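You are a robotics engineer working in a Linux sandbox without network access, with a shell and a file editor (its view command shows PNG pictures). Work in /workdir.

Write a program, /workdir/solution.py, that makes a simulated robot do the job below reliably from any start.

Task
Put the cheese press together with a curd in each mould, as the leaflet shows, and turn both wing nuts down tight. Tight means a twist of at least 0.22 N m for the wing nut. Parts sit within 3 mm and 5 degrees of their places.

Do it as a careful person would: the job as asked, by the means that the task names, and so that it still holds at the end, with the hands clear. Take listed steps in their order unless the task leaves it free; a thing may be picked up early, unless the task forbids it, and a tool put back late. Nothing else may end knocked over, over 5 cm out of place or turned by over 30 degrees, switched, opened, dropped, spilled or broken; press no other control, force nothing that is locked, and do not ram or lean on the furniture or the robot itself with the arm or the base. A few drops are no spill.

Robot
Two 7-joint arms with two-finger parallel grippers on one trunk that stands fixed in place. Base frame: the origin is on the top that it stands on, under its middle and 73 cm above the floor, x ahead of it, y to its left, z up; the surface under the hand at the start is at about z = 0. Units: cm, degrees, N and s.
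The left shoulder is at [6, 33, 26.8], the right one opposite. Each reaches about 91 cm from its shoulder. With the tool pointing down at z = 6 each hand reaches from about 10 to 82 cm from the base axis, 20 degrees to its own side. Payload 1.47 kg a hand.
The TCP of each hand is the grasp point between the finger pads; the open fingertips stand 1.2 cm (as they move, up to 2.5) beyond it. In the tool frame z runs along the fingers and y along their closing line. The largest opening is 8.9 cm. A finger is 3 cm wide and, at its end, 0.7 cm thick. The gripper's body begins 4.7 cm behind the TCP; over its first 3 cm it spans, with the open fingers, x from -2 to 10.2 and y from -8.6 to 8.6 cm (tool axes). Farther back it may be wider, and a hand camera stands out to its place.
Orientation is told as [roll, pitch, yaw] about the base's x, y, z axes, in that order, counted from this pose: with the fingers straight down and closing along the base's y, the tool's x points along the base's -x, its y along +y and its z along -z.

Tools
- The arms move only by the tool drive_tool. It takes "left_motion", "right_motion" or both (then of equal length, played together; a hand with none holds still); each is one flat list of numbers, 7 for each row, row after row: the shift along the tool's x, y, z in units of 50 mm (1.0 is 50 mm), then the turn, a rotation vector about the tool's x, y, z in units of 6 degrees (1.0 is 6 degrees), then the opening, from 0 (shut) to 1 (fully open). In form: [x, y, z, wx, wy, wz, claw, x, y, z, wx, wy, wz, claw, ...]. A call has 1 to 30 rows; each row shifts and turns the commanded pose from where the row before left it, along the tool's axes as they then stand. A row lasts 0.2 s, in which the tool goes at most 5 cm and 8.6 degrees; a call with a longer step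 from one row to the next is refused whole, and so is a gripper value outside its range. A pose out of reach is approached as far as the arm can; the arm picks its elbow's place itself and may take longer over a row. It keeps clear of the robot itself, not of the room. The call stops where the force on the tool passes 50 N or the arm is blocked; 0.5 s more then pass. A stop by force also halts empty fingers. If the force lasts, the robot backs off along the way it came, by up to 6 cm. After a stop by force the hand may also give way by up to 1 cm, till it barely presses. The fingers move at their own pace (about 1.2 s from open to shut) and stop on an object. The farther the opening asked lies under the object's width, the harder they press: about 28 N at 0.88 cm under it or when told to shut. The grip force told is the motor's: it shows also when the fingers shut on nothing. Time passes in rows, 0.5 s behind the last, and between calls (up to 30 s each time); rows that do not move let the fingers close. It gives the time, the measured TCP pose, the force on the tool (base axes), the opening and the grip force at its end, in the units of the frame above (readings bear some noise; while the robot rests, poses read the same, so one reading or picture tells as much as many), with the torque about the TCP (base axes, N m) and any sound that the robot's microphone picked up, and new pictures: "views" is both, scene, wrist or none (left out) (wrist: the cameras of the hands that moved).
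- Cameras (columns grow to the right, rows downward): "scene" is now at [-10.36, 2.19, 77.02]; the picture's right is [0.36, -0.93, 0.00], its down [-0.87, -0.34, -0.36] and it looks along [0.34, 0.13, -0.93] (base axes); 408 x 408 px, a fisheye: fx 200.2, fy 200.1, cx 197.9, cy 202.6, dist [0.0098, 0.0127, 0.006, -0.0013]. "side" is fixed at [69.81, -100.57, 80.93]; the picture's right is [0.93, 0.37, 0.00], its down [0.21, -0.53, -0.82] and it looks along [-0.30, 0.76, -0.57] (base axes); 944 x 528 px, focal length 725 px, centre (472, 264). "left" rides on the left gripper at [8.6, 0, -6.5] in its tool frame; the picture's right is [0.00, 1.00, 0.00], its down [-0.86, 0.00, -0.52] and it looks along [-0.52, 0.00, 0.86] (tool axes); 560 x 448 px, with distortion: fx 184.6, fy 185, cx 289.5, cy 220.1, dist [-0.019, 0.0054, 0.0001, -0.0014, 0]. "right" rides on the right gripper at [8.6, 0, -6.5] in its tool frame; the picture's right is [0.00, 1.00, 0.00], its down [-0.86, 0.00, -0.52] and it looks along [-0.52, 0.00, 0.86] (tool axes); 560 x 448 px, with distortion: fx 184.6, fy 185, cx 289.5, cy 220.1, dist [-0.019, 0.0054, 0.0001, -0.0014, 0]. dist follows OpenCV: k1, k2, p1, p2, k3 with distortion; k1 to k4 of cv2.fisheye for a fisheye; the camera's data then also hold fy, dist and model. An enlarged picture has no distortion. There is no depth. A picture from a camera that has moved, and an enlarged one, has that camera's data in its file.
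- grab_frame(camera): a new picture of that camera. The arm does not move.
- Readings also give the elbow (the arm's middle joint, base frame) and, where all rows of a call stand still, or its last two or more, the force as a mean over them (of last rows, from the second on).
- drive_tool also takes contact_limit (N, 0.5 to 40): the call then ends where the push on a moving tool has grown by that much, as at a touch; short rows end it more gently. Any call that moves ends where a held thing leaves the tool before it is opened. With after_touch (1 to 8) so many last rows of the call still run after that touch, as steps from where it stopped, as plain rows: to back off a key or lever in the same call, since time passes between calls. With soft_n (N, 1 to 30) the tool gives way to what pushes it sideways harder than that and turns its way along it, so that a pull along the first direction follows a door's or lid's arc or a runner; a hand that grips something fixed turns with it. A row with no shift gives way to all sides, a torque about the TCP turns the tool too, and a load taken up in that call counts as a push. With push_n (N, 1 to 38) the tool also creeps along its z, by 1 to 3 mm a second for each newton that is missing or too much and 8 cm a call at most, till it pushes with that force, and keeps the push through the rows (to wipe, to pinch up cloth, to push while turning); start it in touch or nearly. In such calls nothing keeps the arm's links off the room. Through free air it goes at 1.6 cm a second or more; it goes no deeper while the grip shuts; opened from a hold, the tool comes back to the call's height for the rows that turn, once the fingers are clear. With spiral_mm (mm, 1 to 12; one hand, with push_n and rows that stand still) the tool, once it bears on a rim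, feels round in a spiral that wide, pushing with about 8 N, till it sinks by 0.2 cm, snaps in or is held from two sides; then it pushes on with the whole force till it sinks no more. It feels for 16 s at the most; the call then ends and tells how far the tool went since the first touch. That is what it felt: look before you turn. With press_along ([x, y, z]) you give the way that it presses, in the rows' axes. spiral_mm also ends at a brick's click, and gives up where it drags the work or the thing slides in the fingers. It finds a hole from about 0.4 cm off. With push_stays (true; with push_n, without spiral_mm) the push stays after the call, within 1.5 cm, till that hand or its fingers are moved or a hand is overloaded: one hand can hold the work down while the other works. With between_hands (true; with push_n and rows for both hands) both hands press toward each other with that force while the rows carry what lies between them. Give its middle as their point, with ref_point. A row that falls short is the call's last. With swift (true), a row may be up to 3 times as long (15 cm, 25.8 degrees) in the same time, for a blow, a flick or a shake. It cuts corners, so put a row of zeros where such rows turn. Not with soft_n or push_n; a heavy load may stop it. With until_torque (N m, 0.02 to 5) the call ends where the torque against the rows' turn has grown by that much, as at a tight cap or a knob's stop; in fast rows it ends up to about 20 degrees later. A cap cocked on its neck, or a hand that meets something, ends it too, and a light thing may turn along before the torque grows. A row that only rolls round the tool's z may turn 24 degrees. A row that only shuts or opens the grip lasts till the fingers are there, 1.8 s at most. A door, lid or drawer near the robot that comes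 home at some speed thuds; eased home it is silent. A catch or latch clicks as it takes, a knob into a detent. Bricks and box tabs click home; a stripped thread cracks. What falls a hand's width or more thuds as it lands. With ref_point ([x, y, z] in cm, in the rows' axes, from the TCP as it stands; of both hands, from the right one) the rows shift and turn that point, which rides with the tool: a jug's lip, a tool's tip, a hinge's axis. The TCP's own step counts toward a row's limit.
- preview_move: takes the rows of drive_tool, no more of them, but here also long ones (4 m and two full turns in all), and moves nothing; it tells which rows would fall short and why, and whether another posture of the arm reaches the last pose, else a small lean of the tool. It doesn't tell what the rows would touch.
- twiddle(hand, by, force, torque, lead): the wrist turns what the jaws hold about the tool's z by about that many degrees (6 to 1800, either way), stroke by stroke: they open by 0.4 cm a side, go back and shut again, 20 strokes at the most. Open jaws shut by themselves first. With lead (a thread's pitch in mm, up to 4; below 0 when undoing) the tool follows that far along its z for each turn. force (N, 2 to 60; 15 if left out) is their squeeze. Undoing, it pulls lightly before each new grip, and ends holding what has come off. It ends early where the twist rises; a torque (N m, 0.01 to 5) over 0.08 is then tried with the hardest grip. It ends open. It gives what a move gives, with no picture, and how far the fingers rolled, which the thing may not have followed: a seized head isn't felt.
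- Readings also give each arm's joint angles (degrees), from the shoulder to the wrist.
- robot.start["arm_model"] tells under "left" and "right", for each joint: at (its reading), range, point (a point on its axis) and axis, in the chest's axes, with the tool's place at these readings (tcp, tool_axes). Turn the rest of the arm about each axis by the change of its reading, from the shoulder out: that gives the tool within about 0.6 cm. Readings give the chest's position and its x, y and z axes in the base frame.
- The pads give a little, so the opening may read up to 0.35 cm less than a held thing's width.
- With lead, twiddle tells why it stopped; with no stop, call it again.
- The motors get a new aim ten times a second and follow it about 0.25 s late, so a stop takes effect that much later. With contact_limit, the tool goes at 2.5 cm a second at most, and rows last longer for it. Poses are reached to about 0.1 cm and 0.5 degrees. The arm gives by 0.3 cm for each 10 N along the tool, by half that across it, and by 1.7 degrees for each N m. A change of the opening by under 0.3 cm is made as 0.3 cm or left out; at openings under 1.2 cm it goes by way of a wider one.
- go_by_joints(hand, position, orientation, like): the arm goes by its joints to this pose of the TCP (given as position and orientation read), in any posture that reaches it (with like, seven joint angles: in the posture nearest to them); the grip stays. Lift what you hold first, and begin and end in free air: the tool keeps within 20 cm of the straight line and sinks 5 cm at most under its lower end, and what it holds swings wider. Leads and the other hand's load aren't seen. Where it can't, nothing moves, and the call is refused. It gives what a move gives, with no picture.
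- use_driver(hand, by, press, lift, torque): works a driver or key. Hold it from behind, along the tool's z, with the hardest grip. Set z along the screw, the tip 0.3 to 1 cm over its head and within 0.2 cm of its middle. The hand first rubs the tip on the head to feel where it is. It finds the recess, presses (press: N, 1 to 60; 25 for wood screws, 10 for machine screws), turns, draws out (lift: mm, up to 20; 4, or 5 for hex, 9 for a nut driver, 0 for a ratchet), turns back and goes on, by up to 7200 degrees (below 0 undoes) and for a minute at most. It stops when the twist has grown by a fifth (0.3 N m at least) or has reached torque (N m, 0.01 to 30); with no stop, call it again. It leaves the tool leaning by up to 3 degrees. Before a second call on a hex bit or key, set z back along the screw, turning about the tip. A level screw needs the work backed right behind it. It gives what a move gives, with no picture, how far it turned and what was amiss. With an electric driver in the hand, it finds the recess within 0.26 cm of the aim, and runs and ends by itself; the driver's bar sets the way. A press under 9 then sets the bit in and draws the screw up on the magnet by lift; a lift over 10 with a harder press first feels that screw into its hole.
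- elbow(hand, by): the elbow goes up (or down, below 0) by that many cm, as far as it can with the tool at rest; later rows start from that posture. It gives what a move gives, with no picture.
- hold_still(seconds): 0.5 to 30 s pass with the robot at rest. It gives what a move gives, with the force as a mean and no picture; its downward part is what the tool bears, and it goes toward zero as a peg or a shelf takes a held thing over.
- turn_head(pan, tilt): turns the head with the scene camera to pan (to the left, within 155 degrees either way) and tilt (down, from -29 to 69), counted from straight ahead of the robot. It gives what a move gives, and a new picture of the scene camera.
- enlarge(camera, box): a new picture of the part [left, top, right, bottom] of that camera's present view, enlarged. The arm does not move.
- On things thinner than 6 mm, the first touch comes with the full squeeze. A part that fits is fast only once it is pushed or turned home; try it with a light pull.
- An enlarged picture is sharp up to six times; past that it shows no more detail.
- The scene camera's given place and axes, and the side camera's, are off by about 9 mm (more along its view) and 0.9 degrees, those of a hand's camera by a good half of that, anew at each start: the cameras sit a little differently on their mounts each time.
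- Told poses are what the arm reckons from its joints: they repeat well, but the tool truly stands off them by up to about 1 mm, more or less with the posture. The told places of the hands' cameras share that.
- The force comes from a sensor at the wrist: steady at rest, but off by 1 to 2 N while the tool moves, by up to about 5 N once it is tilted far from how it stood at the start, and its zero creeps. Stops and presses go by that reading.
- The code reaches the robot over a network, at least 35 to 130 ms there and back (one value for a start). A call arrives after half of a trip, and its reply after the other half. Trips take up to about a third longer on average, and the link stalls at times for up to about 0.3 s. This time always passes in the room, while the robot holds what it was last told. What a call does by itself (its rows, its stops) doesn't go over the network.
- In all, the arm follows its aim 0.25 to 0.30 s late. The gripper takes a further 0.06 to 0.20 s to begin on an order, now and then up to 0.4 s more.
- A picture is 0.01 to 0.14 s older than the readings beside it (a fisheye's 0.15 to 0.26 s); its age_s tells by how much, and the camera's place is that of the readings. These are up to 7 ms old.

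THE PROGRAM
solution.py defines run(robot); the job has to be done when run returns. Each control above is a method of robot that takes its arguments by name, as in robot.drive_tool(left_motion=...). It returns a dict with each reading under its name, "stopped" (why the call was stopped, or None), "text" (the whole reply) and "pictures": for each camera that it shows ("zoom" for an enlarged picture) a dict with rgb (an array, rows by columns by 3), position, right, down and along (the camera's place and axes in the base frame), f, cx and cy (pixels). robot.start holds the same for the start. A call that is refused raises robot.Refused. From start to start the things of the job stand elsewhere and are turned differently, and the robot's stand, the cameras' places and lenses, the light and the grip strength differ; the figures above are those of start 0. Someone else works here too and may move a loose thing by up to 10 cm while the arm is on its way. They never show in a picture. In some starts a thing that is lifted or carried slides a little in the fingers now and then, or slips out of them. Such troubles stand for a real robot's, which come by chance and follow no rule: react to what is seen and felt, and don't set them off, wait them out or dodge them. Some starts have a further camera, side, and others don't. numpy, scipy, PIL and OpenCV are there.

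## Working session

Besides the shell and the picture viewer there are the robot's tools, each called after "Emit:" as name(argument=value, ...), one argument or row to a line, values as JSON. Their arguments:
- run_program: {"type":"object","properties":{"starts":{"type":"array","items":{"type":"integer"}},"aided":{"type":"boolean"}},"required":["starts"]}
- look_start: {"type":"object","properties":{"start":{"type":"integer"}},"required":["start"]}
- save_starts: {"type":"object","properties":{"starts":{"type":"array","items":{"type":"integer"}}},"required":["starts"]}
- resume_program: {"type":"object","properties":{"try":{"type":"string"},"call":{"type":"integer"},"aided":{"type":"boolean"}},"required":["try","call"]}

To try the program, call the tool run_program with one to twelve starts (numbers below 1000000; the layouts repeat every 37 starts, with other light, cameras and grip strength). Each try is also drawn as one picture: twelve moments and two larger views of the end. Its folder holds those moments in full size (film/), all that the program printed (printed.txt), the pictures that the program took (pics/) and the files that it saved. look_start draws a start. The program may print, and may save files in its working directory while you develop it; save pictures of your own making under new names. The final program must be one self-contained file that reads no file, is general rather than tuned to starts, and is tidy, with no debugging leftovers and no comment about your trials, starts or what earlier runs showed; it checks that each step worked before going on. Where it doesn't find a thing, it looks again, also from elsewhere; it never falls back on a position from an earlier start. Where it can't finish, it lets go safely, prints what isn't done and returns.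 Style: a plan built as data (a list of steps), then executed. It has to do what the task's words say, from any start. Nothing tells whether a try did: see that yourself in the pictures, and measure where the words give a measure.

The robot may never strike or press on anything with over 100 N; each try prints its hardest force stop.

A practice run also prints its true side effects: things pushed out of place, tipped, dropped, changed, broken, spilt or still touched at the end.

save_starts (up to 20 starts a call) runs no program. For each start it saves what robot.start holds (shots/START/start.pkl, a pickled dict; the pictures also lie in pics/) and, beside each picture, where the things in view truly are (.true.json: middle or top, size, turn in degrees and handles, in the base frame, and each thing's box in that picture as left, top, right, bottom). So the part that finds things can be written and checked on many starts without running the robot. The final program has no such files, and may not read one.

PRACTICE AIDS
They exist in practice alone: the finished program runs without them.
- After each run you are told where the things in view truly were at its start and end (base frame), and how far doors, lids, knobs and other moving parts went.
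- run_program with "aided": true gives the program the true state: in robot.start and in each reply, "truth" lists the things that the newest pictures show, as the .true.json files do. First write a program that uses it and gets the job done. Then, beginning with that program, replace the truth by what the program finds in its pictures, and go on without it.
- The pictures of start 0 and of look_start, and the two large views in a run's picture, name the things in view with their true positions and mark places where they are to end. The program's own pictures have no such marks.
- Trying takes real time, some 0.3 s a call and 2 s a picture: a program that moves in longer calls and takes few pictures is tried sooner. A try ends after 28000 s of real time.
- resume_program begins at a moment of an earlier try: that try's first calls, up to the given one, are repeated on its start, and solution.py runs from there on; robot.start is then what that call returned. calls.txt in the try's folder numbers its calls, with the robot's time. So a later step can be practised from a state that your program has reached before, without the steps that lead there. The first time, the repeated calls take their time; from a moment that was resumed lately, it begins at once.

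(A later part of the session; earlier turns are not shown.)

```bash
cd /workdir; cat src/g_work.py
```

```text
# ---------------------------------------------------------------- the work

@dataclass(frozen=True)
class Survey:
    """Look over the table for the base and the parts."""
    name: str


@dataclass(frozen=True)
class Place:
    """Put a part on another one. x and z are its seat in that one's frame; it first meets something entry above."""
    name: str
    kind: Kind
    onto: str
    x: float
    z: float
    entry: float


@dataclass(frozen=True)
class RunDown:
    """Turn a wing nut down its rod until it is close above its washer."""
    name: str
    nut: str


@dataclass(frozen=True)
class Tighten:
    """Turn the wing nuts until each takes a twist (N m)."""
    name: str
    nuts: tuple
    twist: float


def levelled(frame, height):
    return pose((*frame[:2, 3], height), turn(Z * heading(frame[:3, 0])))


def sits(step, seat, frame):
    """Whether a part in this pose is down in its seat."""
    offset = np.abs(carry(inverse(seat), frame[:3, 3])[:2]).max()
    askew = 0 if step.kind.round or step.kind is NUT else abs(wrap(2 * heading(seat[:3, :3].T @ frame[:3, 0])) / 2)
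    corners = step.kind.shape.corners
    height = (carry(frame, corners) - carry(seat, corners))[:, 2].max()
    return offset < min(0.9, 0.75 * step.entry) and height < min(0.55, 0.6 * step.entry) and max(lean(frame), askew) < 7


class Worker:
    def __init__(self, robot, plan):
        self.link, self.plan = Link(robot), plan
        self.arms = [Arm(self.link, name) for name in ("left", "right")]
        self.bench = None
        self.built = {}         # the name of each step that is done, and its part
        self.held = None
        self.failed = []        # (arm, tool pose) of the grasps that the hand did not get to

    def undone(self):
        return [step for step in self.plan if step.name not in self.built]

    def perform(self, step):
        {Survey: self.get_bearings, Place: self.place, RunDown: self.run_down, Tighten: self.tighten}[type(step)](step)

    # ------------------------------------------------------------ getting about

    def travel(self, arm, end):
        """Goes up, across at the lowest height that clears everything, and down."""
        other = self.arms[arm is self.arms[0]]
        if end is not arm.rest:
            self.park(other)
        _, points, room = hand_model(round(arm.claw, 1))
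        obstacles = [Thing(IDLE_HAND, pose(other.aim[:3, 3])), *self.bench.besides()]
        if self.held:
            shape = self.held.thing.kind.shape
            load = carry(self.held.hold, np.r_[shape.corners, shape.points])
            points, room = np.r_[points, load], np.r_[room, np.full(len(load), 0.3)]
            obstacles.remove(self.held.thing)
        far = np.linalg.norm(end[:2, 3] - arm.aim[:2, 3]) > 12
        height = min(arm.aim[2, 3], end[2, 3])
        while height < 48:
            up, over = (raised(frame, max(0, height - frame[2, 3])) for frame in (arm.aim, end))
            swept = np.array([carry(frame, points) for frame in [up, *arm.between(up, over, 3, 10)]])
            if (not far or swept[..., 2].min() > 9) and self.bench.gap(swept, room, obstacles) > 1.5:
                if arm.reaches(up, over, end):
                    arm.move(up, over, end)
                    return
                height += 6
            height += 2
        raise Trouble(f"the {arm.name} hand has no free way")

    def park(self, arm):
        if np.linalg.norm(arm.aim[:3, 3] - arm.rest[:3, 3]) > 3:
            arm.claw = FULL_OPENING
            try:
                self.travel(arm, arm.rest)
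            except Trouble:
                arm.untangle()
            if abs(arm.read("joint angles")[2]) > 35:
                arm.untangle()

    def nearest_arm(self, place):
        return min(self.arms, key=lambda arm: np.linalg.norm(place - arm.shoulder))

    # ------------------------------------------------------------ looking

    def look_round(self, arm, target, twists, distance=42):
        """Pictures of a place from several sides."""
        views, arm.claw = [], FULL_OPENING
        for number, twist in enumerate(twists):
            bearing = heading(target - arm.shoulder) + 180 + twist * arm.side
            for down in (52, 62, 72, 85)[2 * (number % 2):]:
                station = arm.viewpoint(target, bearing, down, distance)
                try:
                    if arm.may_reach(station):
                        self.travel(arm, station)
                        views.append(arm.picture(carry(station @ CAMERA, [(-0.76, -1, 1), (0.76, 0.18, 1)])))
                        break
                except Trouble:
                    continue
        return views

    def find_the_mat(self):
        for arm in self.arms:
            arm.move(raised(arm.aim, max(0, 34 - arm.aim[2, 3])))
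        for arm in self.arms:
            arm.untangle()
        views = []
        for arm, x, y in [(arm, x, y) for x, y in ((35, 15), (25, 45), (45, 0)) for arm in self.arms]:
            station = arm.viewpoint(np.array([x, y * arm.side, 0]), 180, 85, 55, above=20)
            if arm.reaches(station):
                arm.move(station)
                views.append(arm.picture(carry(station @ CAMERA, [(-1.5, -1.2, 1), (1.5, 0.2, 1)])))
                mat = find_mat(views)
                if mat is not None and arm is self.arms[0]:
                    return mat
                arm.move(arm.rest)
                if mat is not None:
                    return mat
        raise Trouble("the mat is not to be seen")

    def survey(self):
        """Looks over the whole table: each arm at its own end of the mat and at the middle."""
        views = []
        for arm in self.arms:
            middle = self.bench.mat.pose[:3, 3] + [-2, 0, 2]
            end = middle + self.bench.mat.pose[:3, 0] * 29 * arm.side
            views += self.look_round(arm, end, (-140, -70, 0, 70, 140)) + self.look_round(arm, middle, (140, 50, -50, -140))
        return views

    def get_bearings(self, step):
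        """Finds the mat, the base and the parts, and learns how the cameras sit."""
        self.built = {}
        self.bench = bench = Bench(self.find_the_mat())
        bench.things = [Thing(Kind("unknown", Shape([slab(50, 25, 20)])), bench.mat.pose)]
        views = self.survey()
        bench.things = []
        own = {arm: [view for view in views if view.side == arm.side] for arm in self.arms}
        for arm in self.arms:
            arm.correction = calibrate(own[arm])
            for view in own[arm]:
                view.correct(arm.correction)
        self.update(views, bench.mat.pose[:3, 3], (22, 22), (BASE,))
        if not bench.things:
            raise Trouble("the base is not to be seen")
        base = bench.things[0]
        # Seen from above, a camera's height on its mount stays in doubt. The base, flat on the mat, settles it.
        for arm in self.arms:
            seen = fit_edges(BASE.shape, base.pose, own[arm], play=(1, 1, 1, 0.05, 0.05, 2)).pose
            note("level", arm.name, seen[:3, 3], arm.correction[:3, 3])  # dev
            arm.correction = inverse(CAMERA) @ pose(Z * np.clip(seen[2, 3] - MAT_TOP, -0.6, 0.6)) @ CAMERA @ arm.correction
            for view in own[arm]:
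                view.correct(arm.correction)
        base.pose = fit_edges(BASE.shape, pose((*base.pose[:2, 3], MAT_TOP), turn(Z * heading(base.pose[:3, 0]))), views,
                              play=(1, 1, 0.001, 0.001, 0.001, 2)).pose
        base.placed, self.built["base"] = True, base
        bench.mat.pose[:] = fit_edges(MAT.shape, bench.mat.pose, views, as_obstacles([base]),
                                      play=(2, 2, 0.001, 0.001, 0.001, 2), reach=2).pose
        self.update(views, bench.mat.pose[:3, 3] - 4 * X, (30, 57))
        self.built[step.name] = base

    def update(self, views, middle, half, kinds=PARTS, top=10):
        """Checks the things in a region against new pictures, and searches it for the missing ones."""
        bench = self.bench
        if self.built and in_sight(views, self.built["base"].middle):
            base = self.built["base"]
            fit = examine(BASE, base.pose, views, bench.besides(base), play=(1, 1, 0.05, 0.01, 0.01, 5), reach=1.2)
            note("  base", differences(np.array([base.pose, fit.pose]))[0], fit.support, fit.count)  # dev
            if fit.support > 0.55 and fit.count > 150:
                self.follow_part(base, fit.pose)
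        for thing in [thing for thing in bench.things if thing.kind is not BASE]:
            if (np.abs(thing.middle - middle)[:2] < half).all() and in_sight(views, thing.middle):
                fit = examine(thing.kind, thing.pose, views, bench.besides(thing), reach=0.4)
                note("  recheck", thing.kind.name, thing.placed, fit.support, fit.colour, fit.count)  # dev
                if fit.count > 40 and (fit.close_trust < 0.3 if thing.placed else fit.trust < 0.45):
                    self.forget(thing)
                elif fit.trust > 0.5 and not thing.placed:
                    thing.pose = tidy(thing.kind, fit.pose, bench.mat)
        for step in self.open_seats():
            if bench.missing(step.kind):
                fit = examine(step.kind, self.seat(step), views, bench.besides(), play=(0.4, 0.4, 0.1, 1, 1, 3), reach=0.8)
                note("  seat", step.name, fit.support, fit.colour, fit.count)  # dev
                if fit.count > 30 and fit.close_trust > 0.62:
                    bench.things.append(Thing(step.kind, fit.pose))
        kinds = [kind for kind in kinds if bench.missing(kind)]
        if kinds and views:
            hull = Hull(views, [*(middle[:2] - half), 0.2], [*(middle[:2] + half), top],
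                        {kind.colour for kind in kinds}, bench.besides())
            for kind in kinds:
                bench.things += detect(kind, bench.missing(kind), hull, views, bench.mat, bench.besides())
        for step in self.open_seats():
            for thing in bench.loose(step.kind):
                if step.name not in self.built and sits(step, self.seat(step), thing.pose):
                    self.count_in(step, thing)
        note("things", [(t.kind.name, t.middle.round(1).tolist(), round(lean(t.pose))) for t in bench.things if not t.placed])  # dev

    def open_seats(self):
        """The steps whose places stand ready; a part that fell may have come to rest in one."""
        return [step for step in self.undone() if isinstance(step, Place) and step.onto in self.built]

    def count_in(self, step, thing):
        height = self.seat(step)[2, 3]
        thing.pose = levelled(thing.pose, min(height, thing.pose[2, 3]) if thing.kind is NUT else height)
        thing.placed, self.built[step.name] = True, thing

    def forget(self, thing):
        self.bench.things = [other for other in self.bench.things if other is not thing]
        self.built = {name: other for name, other in self.built.items() if other is not thing}

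    def search(self, place, kind):
        """Looks for a thing that is not where it was: round that place, then all over, then where it may have rolled."""
        mat = self.bench.mat.pose
        self.look_over(place)
        if self.bench.missing(kind):
            self.update(self.survey(), mat[:3, 3] - 4 * X, (38, 64), top=14)
        outskirts = [*carry(mat, [(x, y, 0) for x in (-52, 52) for y in (-14, 14)]), (8, 16, 0), (8, -16, 0)]
        for spot in sorted(outskirts, key=lambda spot: np.linalg.norm(place - spot)):
            if self.bench.missing(kind):
                self.look_over(spot)

    def look_over(self, place):
        target = np.array([*place[:2], 3])
        self.update(self.look_round(self.nearest_arm(target), target, (-130, -45, 45, 130)), target, (24, 24), top=24)

    def close_look(self, arm, *things, margin=1.5):
        """A picture of some (shape, pose) pairs."""
        corners = np.vstack([carry(frame, shape.corners) for shape, frame in things])
        return arm.picture(np.vstack([corners + margin * axis for axis in (X, Y, -X, -Y)]))

    def refit(self, thing, view, other_guesses, **options):
        fit = best_fit(thing.kind, [thing.pose, *other_guesses], view, self.bench.besides(thing), **options)
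        note("refit", thing.kind.name, differences(np.array([thing.pose, fit.pose]))[0], fit.support, fit.colour, fit.count)  # dev
        SHOW(view, thing.kind, fit.pose, "placed" if thing.placed else "loose")  # dev
        return fit

    def inspect(self, arm, thing):
        """Measures a loose thing from close by."""
        sway = 0.01 if lean(thing.pose) < 0.01 else 9
        view = self.close_look(arm, (thing.kind.shape, thing.pose))
        fit = self.refit(thing, view, slid(thing.kind, thing.pose), play=(0.5, 0.5, 0.05, sway, sway, 5))
        if fit.close_trust < 0.5:
            self.forget(thing)
            raise Lost(f"the {thing.kind.name} is no longer where it was", thing)
        thing.pose = tidy(thing.kind, fit.pose, self.bench.mat)

    # ------------------------------------------------------------ taking and putting

    def choose(self, things, goal):
        """The best grasp for any of these things that an arm can carry through, or None."""
        streams = [grasps(self.bench, self.arms, thing, goal) for thing in things]
        untried = (grasp for grasp in heapq.merge(*streams, key=lambda grasp: grasp.cost)
                   if not any(arm is grasp.arm and alike(tool, grasp.tool, 1.5, 25) for arm, tool in self.failed))
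        for grasp in itertools.islice(untried, 14):
            take, put = grasp.tool, goal.pose @ grasp.put @ inverse(grasp.hold)
            self.park(self.arms[grasp.arm is self.arms[0]])
            if grasp.arm.reaches(backed(take, STANDOFF), take, raised(take, 12), raised(put, goal.rise), put):
                note("grasp", grasp.arm.name, grasp.thing.kind.name, grasp.cost, grasp.arm.coordinates(take), grasp.arm.coordinates(put), grasp.hold[:3, 3], grasp.opening, grasp.drop)  # dev
                return grasp
        return None

    def take(self, grasp):
        arm, thing, width, planned = grasp.arm, grasp.thing, grasp.pinch.width, grasp.tool
        arm.claw = FULL_OPENING
        self.failed.append((arm, planned))
        self.travel(arm, backed(planned, STANDOFF))
        self.failed.pop()
        self.inspect(arm, thing)
        tool = grasp.tool
        if not alike(tool, planned, 0.7, 30) or self.bench.hand_gap([raised(tool, 0.12)], grasp.opening, self.bench.besides(thing)) < -0.1:
            raise Trouble(f"the {thing.kind.name} has shifted")
        arm.claw = grasp.opening
        arm.move(backed(tool, STANDOFF - 2), backed(tool, 6), step=0.8)
        touched = arm.move(tool, step=0.5, contact_limit=7)
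        if touched and np.linalg.norm(arm.aim[:3, 3] - tool[:3, 3]) > 0.35:
            self.failed.append((arm, tool))
            arm.move(backed(arm.aim, STANDOFF), step=2)
            raise Lost(f"the fingers met something beside the {thing.kind.name}", thing)
        if grasp.pinch.scoops:
< truncated lines 299-408 >
...verse(grasp.hold), step.entry + (12 if step.x == 0 else 4)))
            self.measure_place(step, self.close_look(arm, (step.kind.shape, raised(seat, step.entry - 2)), margin=3), 0.3)

    def line_up(self, step):
        """Brings the held part over its place, measuring both in one picture. Returns the tool's pose there."""
        grasp = self.held
        arm, shape = grasp.arm, step.kind.shape

        def tool():
            return self.seat(step) @ grasp.put @ inverse(grasp.hold)

        self.travel(arm, raised(tool(), step.entry + HOVER))
        for _ in range(3):
            mouth = raised(self.seat(step), step.entry - 2)
            view = self.close_look(arm, (shape, arm.pose @ grasp.hold), (shape, mouth), margin=2.5)
            self.check_hold(view)
            self.measure_place(step, view, 0.15)
            hover = raised(tool(), step.entry + HOVER)
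            if alike(hover, view.tool, 0.3, 2):
                break
            arm.move(hover, step=0.5)
        arm.move(raised(tool(), step.entry + 1.2), step=0.8)
        return tool()

    def insert(self, step):
        """Lowers the held part into its place, and feels for the way in where it catches on the rim."""
        grasp = self.held
        arm, entry, firm = grasp.arm, step.entry - grasp.drop, grasp.drop == 0
        enough = 0.9 if entry < 0.8 else 0.5 if firm else 1.0
        for _ in range(3):
            end = raised(self.line_up(step), grasp.drop)
            for attempt in range(4):
                left = self.lower(arm, raised(arm.aim, (end - arm.aim)[2, 3]) if attempt else end, entry, firm)
                if left < enough:
                    return
                if left > entry - 0.6 or attempt == 2:
                    if step.kind.squeezed or attempt == 3:
                        break
                    self.feel_in(arm)
            arm.move(raised(arm.aim, max(0, entry + 2 - left)), step=1.5)
        raise Trouble(f"{step.name} does not go into its place")

    def waypoints(self, spots):
        """(thing, goal) pairs that would lay a thing on a free spot so that it can be stood up, or else
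        set a nut there so that it rolls flat."""
        for (thing, spot), aside in itertools.product(spots, (45, -45, 0, 90, -90)):
            arm = self.nearest_arm(spot[:3, 3])
            laid = on_its_side(thing.kind, spot, heading(arm.shoulder - spot[:3, 3]) + aside)
            if not thing.kind.long and can_move(self.bench, [arm], thing, laid, standing(thing.kind, spot)):
                yield thing, Goal(laid, drop=0.15 if thing.kind is NUT else 0.6)
        for roll, (thing, spot), bearing in itertools.product((35, -35, 55, -55), spots, (180, 90, -90, 0)):
            if thing.kind is NUT and abs(thing.pose[2, 0]) > 0.4:
                yield thing, Goal(on_its_side(NUT, spot, bearing, roll), drop=0.3)

    def shift(self, thing, goal):
        """Moves a thing to a goal on the mat, if a hand can."""
        grasp = self.choose([thing], goal)
        if grasp:
            self.take(grasp)
            self.put_down(goal.pose @ grasp.put)
            if abs(goal.pose[2, 0]) > 0.4:
                self.look_afresh(thing)
        return grasp is not None

    def nudge(self, thing, goal):
        """Pushes a thing a little way, if a hand can, and looks how it then lies."""
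        ways = sorted(pushes(self.bench, self.arms, thing, goal), key=lambda way: way[0])
        for _, arm, start, end in ways[:8]:
            arm.claw = 0
            if arm.reaches(raised(start, STANDOFF), start, end):
                note("nudge", arm.name, thing.middle, start[:3, 3], end[:3, 3])  # dev
                self.travel(arm, raised(start, STANDOFF))
                arm.move(raised(start, 4), step=2)
                if thing.kind.long:
                    arm.move(raised(start, -0.8), step=0.3, contact_limit=4)
                    arm.move(pose((end - start)[:3, 3]) @ arm.aim, step=0.3, push_n=8)
                    note("dragged", arm.read("force"), self.link.reply["stopped"])  # dev
                elif not arm.move(start, step=0.5, contact_limit=5):
                    arm.move(end, step=0.3, contact_limit=5)
                    arm.move(pose(0.15 * (start - end)[:3, 3]) @ arm.aim, step=0.5)
                arm.move(raised(arm.aim, STANDOFF), step=2)
                self.look_afresh(thing)
                return True
        return False

    def look_afresh(self, thing):
        self.forget(thing)
        self.search(thing.middle, thing.kind)

    def rearrange(self, things, goal):
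        """Makes one of these things easier to take, for no hand can bring any to a goal as it is."""
        spots = [(thing, spot) for thing in things
                 for spot in self.bench.free_spots(thing, (goal.pose[:3, 3] + 3 * thing.middle) / 4)]
        if (any(self.shift(thing, standing(thing.kind, spot)) for thing, spot in spots)
                or any(self.shift(thing, waypoint) for thing, waypoint in self.waypoints(spots))):
            return
        self.failed.clear()
        before = things[0]
        self.look_afresh(before)
        for thing in self.bench.loose(before.kind):
            unchanged = np.linalg.norm(thing.middle - before.middle) < 0.6 and abs(lean(thing.pose) - lean(before.pose)) < 15
            if unchanged and not self.nudge(thing, goal):
                raise Trouble(f"no hand can take the {thing.kind.name}")

    def put_down(self, spot):
        """Lowers what is in the hand onto the mat, until it or a finger touches."""
        grasp = self.held
        arm, thing = grasp.arm, grasp.thing
        self.travel(arm, raised(spot @ inverse(grasp.hold), 4))
        with contextlib.suppress(Trouble):
            self.check_hold(self.close_look(arm, (thing.kind.shape, arm.pose @ grasp.hold)))
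        end = spot @ inverse(grasp.hold)
        arm.move(raised(end, 3), step=1)
        self.lower(arm, end, 0.6, True)
        thing.pose = spot if lean(spot) > 45 else levelled(spot, MAT_TOP)
        self.let_go(arm)

    def judge(self, thing, views):
        """The fit of a part in its seat, unless the pictures show it clearly better elsewhere."""
        others = self.bench.besides(thing)
        seated = examine(thing.kind, thing.pose, views, others, play=(0.25, 0.25, 0.03, 0.1, 0.1, 2), reach=0.4)
        free = max((examine(thing.kind, raised(thing.pose, height), views, others, play=(0.4, 0.4, 0.4, 4, 4, 3))
                    for height in (0, 0.3)), key=lambda fit: fit.support)
        for fit in seated, free: note("judge", thing.kind.name, differences(np.array([thing.pose, fit.pose]))[0], fit.support, fit.colour, fit.count)  # dev
        SHOW(views[-1], thing.kind, seated.pose, "judged")  # dev
        return free if free.support > seated.support + 0.06 else seated

    def confirm(self, step, grasp):
        """Looks whether a part sits in its place, in doubt from two more sides, and if so counts the step as done."""
        arm, thing = grasp.arm, grasp.thing
        views = [self.close_look(arm, (step.kind.shape, thing.pose))]
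        if self.built[step.onto].kind is MOULD:
            self.measure_place(step, views[0], 0.25)
        thing.pose = seat = self.seat(step) @ grasp.put
        fit = self.judge(thing, views)
        if fit.close_trust < 0.6 or not sits(step, seat, fit.pose):
            fit = self.judge(thing, views + self.look_round(arm, thing.middle, (-110, 110), 28))
        if fit.close_trust < 0.45:
            self.forget(thing)
            raise Lost(f"{step.name} is not to be seen in its place", thing)
        thing.pose = fit.pose
        if not sits(step, seat, thing.pose):
            raise Trouble(f"{step.name} does not sit in its place")
        self.count_in(step, thing)

    def place(self, step):
        """Puts a part in its place, or, if no hand can as yet, prepares for that."""
        seat, things = self.seat(step), self.bench.loose(step.kind)
        if not things:
            raise Lost(f"no {step.kind.name} is to be seen", Thing(step.kind, seat))
        to_base = inverse(self.built["base"].pose)
        on_the_press = [thing for thing in things if (np.abs(carry(to_base, thing.middle)[:2]) < (16.5, 6.5)).all()]
        things = on_the_press or things
        goal = Goal(seat, step.entry + HOVER, step.kind.drop, 3 if step.kind is NUT else 62)
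        grasp = self.choose(things, goal)
        if not grasp:
            self.rearrange(things, goal)
            return
        if step.onto == "base":
            self.sight(step, grasp)
        self.take(grasp)
        self.insert(step)
        grasp.thing.pose = self.seat(step) @ grasp.put
        self.let_go(grasp.arm)
        self.confirm(step, grasp)

    # ------------------------------------------------------------ turning the nuts

    def at_hub(self, arm, nut, twist=None):
        """The tool pose at a nut's hub: with the wrist at some twist, or else so that the wings bear on the pads' edges."""
        height = MAT_TOP + NUT_SEAT + 0.55 + fingertip(HUB)
        place = arm.coordinates(pose((*nut.pose[:2, 3], height), DOWN))
        place[5] = (heading(nut.pose[:3, 0]) - WING_LAG - place[1] + 60) % 180 - 60 if twist is None else twist
        return arm.frame(place)

    def watch(self, arm, nut):
        """Measures how a nut stands on its rod, from two opposite sides so that the camera's errors cancel."""
        places = []
        for twist in (-90, 90):
            arm.roll(arm.twist - twist)
            view = self.close_look(arm, (NUT.shape, nut.pose))
            turned = [nut.pose @ spin(Z * angle) for angle in (15, -15, 30, -30, 45, -45, 60, -60, 75, -75, 90)]
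            best = self.refit(nut, view, turned, play=(0.3, 0.3, 0.15, 0.01, 0.01, 15))
            if best.close_trust < 0.45:
                arm.move(raised(arm.aim, 6), step=2)
                raise Lost("a wing nut is not to be seen on its rod", nut)
            places.append(best.pose[:3, 3])
            nut.pose = pose(nut.pose[:3, 3], turn(Z * heading(best.pose[:3, 0])))
        nut.pose[:3, 3] = np.mean(places, axis=0)

    def stroke(self, arm, nut, wanted):
        """Turns a nut by up to half a turn, or until it takes the wanted twist. Returns the angle and that twist."""
        arm.move(self.at_hub(arm, nut), step=1)
        unloaded, start, felt = arm.read("moment")[2], arm.twist, 0.0
        arm.grip(0)
        log = [arm.twist, arm.read("opening"), arm.read("force")]  # dev
        try:
            if abs(arm.read("opening") - HUB) < 0.5:
                arm.move(raised(arm.aim, -0.1))
                resists = arm.roll(arm.twist + 90, 20, until_torque=0.12)
                while resists and felt < wanted and arm.twist > -90:
                    arm.roll(6)
                    felt = arm.read("moment")[2] - unloaded
                    log.append(f"{arm.twist:.0f}:{felt:.2f}")  # dev
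                nut.pose = nut.pose @ spin(Z * (arm.twist - start))
            note("stroke", self.built["wing nut 2"] is nut, *log, arm.read("moment")[2])  # dev
        finally:
            arm.grip(ROUND_THE_WINGS)
        return start - arm.twist, felt

    def screw(self, nut, angle, wanted):
        """Turns a nut down by about an angle, or until it takes the wanted twist. Returns the twist that it took."""
        arm = self.nearest_arm(nut.middle)
        arm.claw = ROUND_THE_WINGS
        self.travel(arm, raised(self.at_hub(arm, nut, -90), 3))
        self.watch(arm, nut)
        for _ in range(3 + angle // 150):
            turned, felt = self.stroke(arm, nut, wanted)
            self.watch(arm, nut)
            angle -= turned
            if angle < 90 or felt >= wanted:
                break
        arm.move(raised(arm.aim, 6), step=2)
        return felt

    def run_down(self, step):
        """Brings a nut close above its washer."""
        nut = self.built[step.nut]
        self.screw(nut, round((nut.pose[2, 3] - MAT_TOP - NUT_SEAT - 0.2) / LEAD * 360), 0.15)
        if nut.pose[2, 3] > MAT_TOP + NUT_SEAT + 0.55:
            raise Trouble(f"{step.nut} does not run down its rod")
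        self.built[step.name] = nut

    def tighten(self, step):
        """Gives the nuts half a turn each in turn, so that the bar stays level, until both take the twist."""
        nuts = [self.built[name] for name in step.nuts]
        for _ in range(8):
            felt = [self.screw(nut, 180, step.twist) for nut in nuts]
            if min(felt) >= step.twist:
                break
        else:
            raise Trouble("the wing nuts do not get tight")
        if max(nut.pose[2, 3] for nut in nuts) > MAT_TOP + NUT_SEAT + 0.5:
            raise Trouble("a wing nut binds before it is down on its washer")
        print("The wing nuts took {:.2f} and {:.2f} N m.".format(*felt))
        self.built[step.name] = nuts[0]

    # ------------------------------------------------------------ recovering

    def unload(self):
        """Sets what is in the hand down on a free spot."""
        grasp = self.held
        arm, thing = grasp.arm, grasp.thing
        for spot in self.bench.free_spots(thing, arm.aim[:3, 3]):
            ways = ways_to_put(self.bench, [arm], thing, grasp.pinch, inverse(grasp.hold), Goal(spot, drop=0.9))[arm]
            for _, put, _ in sorted(ways, key=lambda way: way[0])[:2]:
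                with contextlib.suppress(Trouble):
                    return self.put_down(spot @ put)
                if not (self.held and self.holding(grasp)):
                    return
        self.travel(arm, raised(grasp.origin, 5))
        self.set_down()

    def set_down(self):
        """Lowers what is in the hand until it meets something, and lets it go there."""
        arm, thing = self.held.arm, self.held.thing
        arm.move(raised(arm.aim, -arm.aim[2, 3]), step=0.5, contact_limit=5)
        thing.pose = arm.pose @ self.held.hold
        self.let_go(arm)

    def recover(self, trouble):
        """Empties the hand, and looks again where things may have changed."""
        self.link.call("hold_still", seconds=1.0)
        grasp = self.held
        if grasp and self.holding(grasp):
            self.unload()
        if self.held:
            grasp.thing.pose, self.held = grasp.arm.pose @ grasp.hold, None
            self.forget(grasp.thing)
            trouble = Lost(f"the {grasp.thing.kind.name} has fallen", grasp.thing)
            with contextlib.suppress(Trouble):
                grasp.arm.move(raised(grasp.arm.aim, 6), step=2)
        if isinstance(trouble, Lost):
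            self.search(trouble.place, trouble.kind)

    def stand_down(self):
        """Lets go of anything that is still held, and takes both hands away."""
        for release in (self.unload, self.set_down):
            with contextlib.suppress(Trouble):
                if self.held and self.holding(self.held):
                    release()
        self.held = None
        for arm in self.arms if self.bench else ():
            with contextlib.suppress(Trouble):
                self.park(arm)
```

```bash
cd /workdir; sed -n 15,62p runs/035_start11/out.txt | cut -c1-260; cat src/e_arm.py
```

```text
 190.0 #132 TROUBLE no hand can take the pan 
 190.0 #132 ===== t132
 211.3 #146   recheck washer False 0.87 0.89 117
 211.3 #146   recheck mould holder False 0.95 0.97 761
 211.3 #146   seat the pan 0.55 0.28 176
 211.3 #146   detect pan (0.94 n736 [21 40  1] 0) (0.74 n709 [21 37  1] 0) (0.73 n505 [21 40  3] 178) (0.38 n749 [21 40  4] 48)
 211.3 #146 things [('guide bar', [18.5, 9.0, 1.7], 0), ('press bar', [42.6, 9.0, 1.9], 0), ('mould', [19.6, -21.6, 4.3], 0), ('mould', [10.1, -11.1, 3.3], 0), ('mould', [17.8, -33.9, 4.2], 0), ('curd', [28.3, -13.0, 3.1], 0), ('curd', [28.3, -21.5, 3.1], 0), 
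 211.3 #147 nudge left [20.97 39.53  2.  ] [20.97 42.88  4.03] [18.97 46.34  4.03]
 219.1 #151   stop stopped in row 16 (left hand): the force on the tool changed by as muc
 226.4 #152 dragged [ 0.5 -5.1  7.7] None
 241.3 #165   recheck spacer False 0.93 0.99 81
 241.3 #165   recheck mould holder False 0.95 0.98 758
 241.3 #165   seat the pan 0.51 0.29 165
 241.3 #165   detect pan (0.95 n733 [21 40  1] 0) (0.93 n496 [21 40  3] 180) (0.67 n713 [21 36  1] 0) (0.55 n490 [21 40  3] 173)
 241.3 #165 things [('guide bar', [18.5, 9.0, 1.7], 0), ('press bar', [42.6, 9.0, 1.9], 0), ('mould', [19.6, -21.6, 4.3], 0), ('mould', [10.1, -11.1, 3.3], 0), ('mould', [17.8, -33.9, 4.2], 0), ('curd', [28.3, -13.0, 3.1], 0), ('curd', [28.3, -21.5, 3.1], 0), 
 241.3 #165 ===== r165
 260.8 #178   recheck washer False 0.86 0.90 117
 260.8 #178   recheck mould holder False 0.96 0.98 825
 260.8 #178   seat the pan 0.50 0.28 177
 260.8 #178   detect pan (0.94 n771 [21 40  1] 0) (0.94 n523 [21 40  3] 180) (0.71 n778 [21 37  1] 0) (0.59 n789 [21 40  2] 5)
 260.8 #178 things [('guide bar', [18.5, 9.0, 1.7], 0), ('press bar', [42.6, 9.0, 1.9], 0), ('mould', [19.6, -21.6, 4.3], 0), ('mould', [10.1, -11.1, 3.3], 0), ('mould', [17.8, -33.9, 4.2], 0), ('curd', [28.3, -13.0, 3.1], 0), ('curd', [28.3, -21.5, 3.1], 0), 
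 260.8 #178 TROUBLE no hand can take the pan 
 260.8 #178 ===== t178
 281.9 #192   recheck washer False 0.87 0.90 118
 281.9 #192   recheck washer False 0.86 0.90 117
 281.9 #192   recheck mould holder False 0.96 0.97 794
 281.9 #192   seat the pan 0.54 0.28 172
 281.9 #192   detect pan (0.95 n772 [21 40  1] 0) (0.92 n527 [21 40  3] 180) (0.70 n743 [21 37  1] 0) (0.60 n541 [21 40  3] 175)
 281.9 #192 things [('guide bar', [18.5, 9.0, 1.7], 0), ('press bar', [42.6, 9.0, 1.9], 0), ('mould', [19.6, -21.6, 4.3], 0), ('mould', [10.1, -11.1, 3.3], 0), ('mould', [17.8, -33.9, 4.2], 0), ('curd', [28.3, -13.0, 3.1], 0), ('curd', [28.3, -21.5, 3.1], 0), 
 281.9 #193 nudge left [20.97 39.57  2.  ] [20.97 42.92  4.03] [18.97 46.38  4.03]
 289.6 #197   stop stopped in row 17 (left hand): the force on the tool changed by as muc
 297.0 #198 dragged [ 0.3 -4.7  8.6] None
 311.7 #211   recheck spacer False 0.94 1.00 99
 311.7 #211   recheck washer False 0.85 0.89 118
 311.7 #211   recheck washer False 0.83 0.89 117
 311.7 #211   recheck mould holder False 0.95 0.97 790
 311.7 #211   seat the pan 0.49 0.28 192
 311.7 #211   detect pan (0.95 n752 [21 40  1] 0) (0.93 n508 [21 40  3] 180) (0.67 n740 [21 36  1] 0) (0.63 n540 [21 40  3] 171)
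 311.7 #211 things [('guide bar', [18.5, 9.0, 1.7], 0), ('press bar', [42.6, 9.0, 1.9], 0), ('mould', [19.6, -21.6, 4.3], 0), ('mould', [10.1, -11.1, 3.3], 0), ('mould', [17.8, -33.9, 4.2], 0), ('curd', [28.3, -13.0, 3.1], 0), ('curd', [28.3, -21.5, 3.1], 0), 
 311.7 #211 ===== r211
 331.1 #224   recheck washer False 0.88 0.91 118
 331.1 #224   recheck washer False 0.86 0.89 117
 331.1 #224   recheck mould holder False 0.95 0.97 805
 331.1 #224   seat the pan 0.51 0.28 165
 331.1 #224   detect pan (0.94 n775 [21 40  1] 0) (0.92 n524 [21 40  3] 180) (0.72 n739 [21 37  1] 0) (0.58 n743 [21 44  1] 0)
 331.1 #224 things [('guide bar', [18.5, 9.0, 1.7], 0), ('press bar', [42.6, 9.0, 1.9], 0), ('mould', [19.6, -21.6, 4.3], 0), ('mould', [10.1, -11.1, 3.3], 0), ('mould', [17.8, -33.9, 4.2], 0), ('curd', [28.3, -13.0, 3.1], 0), ('curd', [28.3, -21.5, 3.1], 0), 
 331.1 #225 nudge left [20.98 39.57  2.  ] [20.98 42.92  4.03] [18.98 46.38  4.03]
 338.8 #229   stop stopped in row 17 (left hand): the force on the tool changed by as muc


# ---------------------------------------------------------------- arms

class Trouble(Exception):
    """Something did not go as planned; the step may be tried again."""


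class Lost(Trouble):
    """A thing has to be looked for, first near the place where it was last known."""

    def __init__(self, message, thing):
        super().__init__(message)
        self.kind, self.place = thing.kind, thing.middle


class Link:
    """The robot, and its newest readings."""

    def __init__(self, robot):
        self.robot, self.reply = robot, robot.start

    def call(self, control, **arguments):
        try:
            self.reply = getattr(self.robot, control)(**arguments)
        except self.robot.Refused as refusal:
            raise Trouble(f"{control} was refused: {refusal}") from refusal
        return self.reply["stopped"]


class Arm:
    """One arm with its gripper and camera.

    Its moves are laid out in coordinates of its own: distance and bearing from the shoulder, height,
    the tool's swing from the vertical (two numbers) and the wrist's twist.
    """

    TWIST_LIMIT = 155

    def __init__(self, link, name):
        self.link, self.name = link, name
        self.side = 1 if name == "left" else -1
        self.shoulder = np.array([6, 33 * self.side, 26.8])
        self.correction = np.eye(4)
        self.lens = link.robot.start["pictures"][name]
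        self.bias = View(self.lens, self.correction, self.side).tool[:3, 3] - self.read("position")
        self.aim, self.claw = self.pose, FULL_OPENING
        self.rest = self.frame(np.array([32, 55 * self.side, 38, 0, 0, 35 * self.side]))

    def read(self, what):
        return np.array(self.link.reply[f"{self.name}_{what}"], float)

    @property
    def pose(self):
        axes = Rotation.from_euler("xyz", self.read("orientation"), degrees=True).as_matrix() @ DOWN
        return pose(self.read("position") + self.bias, axes)

    @property
    def twist(self):
        return self.coordinates(self.aim)[5]

    def coordinates(self, frame):
        away = frame[:2, 3] - self.shoulder[:2]
        tilt = swing(Z, -frame[:3, 2])
        twist = wrap(heading(turn(-tilt) @ frame[:3, 0]) - heading(away))
        return np.array([np.hypot(*away), heading(away), frame[2, 3], tilt[0], tilt[1], twist])

    def frame(self, coordinates):
        distance, bearing, height, *tilt, twist = coordinates
        place = self.shoulder * [1, 1, 0] + turn(Z * bearing) @ X * distance + Z * height
        return pose(place, turn([*tilt, 0]) @ turn(Z * (bearing + twist + 180)) @ DOWN)

    def between(self, start, end, step, turn_step=8.0):
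        """The poses that lead from one pose to another; a long way bends round the shoulder."""
        first, last = self.coordinates(start), self.coordinates(end)
        if abs(first[5]) > self.TWIST_LIMIT + 10:
            wrist = self.side * self.read("joint angles")[6]
            first[5] = wrist + wrap(first[5] - wrist)
        if abs(last[5]) > self.TWIST_LIMIT + 10:
            last[5] = first[5] + wrap(last[5] - first[5])
        straight = np.linalg.norm(end[:3, 3] - start[:3, 3]) < 12

        def sample(count):
            shares = np.arange(count + 1) / count
            frames = np.array([self.frame(first + share * (last - first)) for share in shares])
            if straight:
                frames[:, :3, 3] = start[:3, 3] + np.outer(shares, end[:3, 3] - start[:3, 3])
            return frames

        shifts, turns = np.linalg.norm(differences(sample(10)).reshape(-1, 2, 3), axis=2).max(0)
        return list(sample(int(np.ceil(10.3 * max(shifts / step, turns / turn_step, 0.01))))[1:])

    def path(self, way, step, turn_step=8.0, pause=1):
        frames = [self.aim]
        for target in way:
            if not np.allclose(target, frames[-1], atol=1e-4):
                frames += [frames[-1]] * pause * (len(frames) > 1) + self.between(frames[-1], target, step, turn_step)
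        return frames

    def rows(self, frames, claw):
        steps = differences(np.array(frames)) / [5, 5, 5, 6, 6, 6]
        return {f"{self.name}_motion": np.c_[steps, np.full(len(steps), claw / FULL_OPENING)].ravel().tolist()}

    def reconciled(self, aim):
        """Rows count from the commanded pose, which is not told. Reckoned from the rows alone, it would drift."""
        error = turn_vector(self.pose[:3, :3] @ aim[:3, :3].T)
        return pose(self.pose[:3, 3], turn(0.3 * error) @ aim[:3, :3])

    def follow(self, frames, **options):
        """Drives along poses that begin with the present aim. Returns whether a touch asked for ended it."""
        for first in range(0, len(frames) - 1, 30):
            piece = frames[first:first + 31]
            stopped = self.link.call("drive_tool", **self.rows(piece, self.claw), **options)
            short = not alike(piece[-1], self.pose, 1.5, 6)
            self.aim = self.pose if stopped or short or "push_n" in options else self.reconciled(piece[-1])
            if stopped and options and "left the tool" not in stopped:
                return True
            if stopped or short and "push_n" not in options:
                raise Trouble(f"the {self.name} hand did not get there: {stopped or 'it fell short'}")
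        return False

    def move(self, *way, step=4.5, **options):
        return self.follow(self.path(way, step), **options)

    def roll(self, angle, step=23.0, **options):
        """Turns about the tool's own axis, clockwise as seen from above. Returns whether a twist ended it."""
        shares = np.linspace(0, 1, 1 + int(np.ceil(abs(angle) / step)))
        return self.follow([self.aim @ spin(Z * angle * share) for share in shares], **options)

    def grip(self, opening):
        self.claw = min(max(opening, 0), FULL_OPENING)
        for _ in range(2):
            with contextlib.suppress(Trouble):
                return self.follow([self.aim] * 2)

    def settle(self):
        """Waits for the fingers to come to rest: on a soft thing they work to and fro at first."""
        openings = []
        while len(openings) < 4 or np.ptp(openings[-4:]) > 0.13 and len(openings) < 14:
            self.link.call("hold_still", seconds=0.5)
            openings.append(self.read("opening"))

    def untangle(self):
        """Goes to rest by the joints, in the arm's natural posture."""
        angles = Rotation.from_matrix(self.rest[:3, :3] @ DOWN).as_euler("xyz", degrees=True)
        self.link.call("go_by_joints", hand=self.name, position=self.rest[:3, 3].tolist(), orientation=angles.tolist(),
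                       like=[-55, -35, 0, 125, 0, 90, 35])
        self.aim = self.pose

    def may_reach(self, frame):
        """A quick test that rules out poses beyond this arm, and those that would stretch it straight."""
        along = frame[:3, 2]
        flange = frame[:3, 3] - 24.7 * along - self.shoulder
        outward = unit(flange * [1, 1, 0])
        wrist = flange - 7.6 * unit(outward - along * (outward @ along))
        distance, bearing, *_, twist = self.coordinates(frame)
        return (abs(twist) <= self.TWIST_LIMIT and np.hypot(*flange[:2]) > 17 and np.linalg.norm(wrist) < 62.5
                and distance > 8 and abs(bearing) < 125)

    def reaches(self, *way):
        if not all(map(self.may_reach, way)):
            return False
        for coarseness in (1, 2, 4, 8):
            frames = self.path(way, 8 * coarseness, 20 * coarseness, pause=0)
            if len(frames) <= 31:
                break
        try:
            return len(frames) < 2 or "fall short" not in self.link.robot.preview_move(**self.rows(frames, self.claw))["text"]
        except self.link.robot.Refused:
            return False

    def viewpoint(self, target, bearing, down, distance, above=15):
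        """The tool pose that has the camera look at a target, which then shows above the picture's middle."""
        axes = turn(Z * bearing) @ turn(Y * (down - 58.9 - above)) @ DOWN
        eye = target - distance * turn(Z * bearing) @ turn(Y * down) @ X
        return pose(eye - axes @ CAMERA[:3, 3], axes)

    def picture(self, points):
        """An enlarged picture that takes in these points, as far as the camera does."""
        local = carry(inverse(self.pose @ CAMERA @ self.correction), points)
        pixels = local[:, :2] / np.maximum(local[:, 2:], 0.5) * self.lens["f"] + [self.lens["cx"], self.lens["cy"]]
        limit = np.array(self.lens["rgb"].shape[1::-1])
        low, high = np.clip(pixels.min(0), 0, limit), np.clip(pixels.max(0), 0, limit)
        half = limit * np.clip(((high - low) / limit).max() / 2, 1 / 12, 0.49)
        middle = np.clip((low + high) / 2, half, limit - half)
        reply = self.link.robot.enlarge(camera=self.name, box=np.r_[middle - half, middle + half].tolist())
        view = View(reply["pictures"]["zoom"], self.correction, self.side)
        view.hand = [(hand_model(round(float(self.read("opening")), 1))[0], view.tool, 0.12)]
        return view
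```

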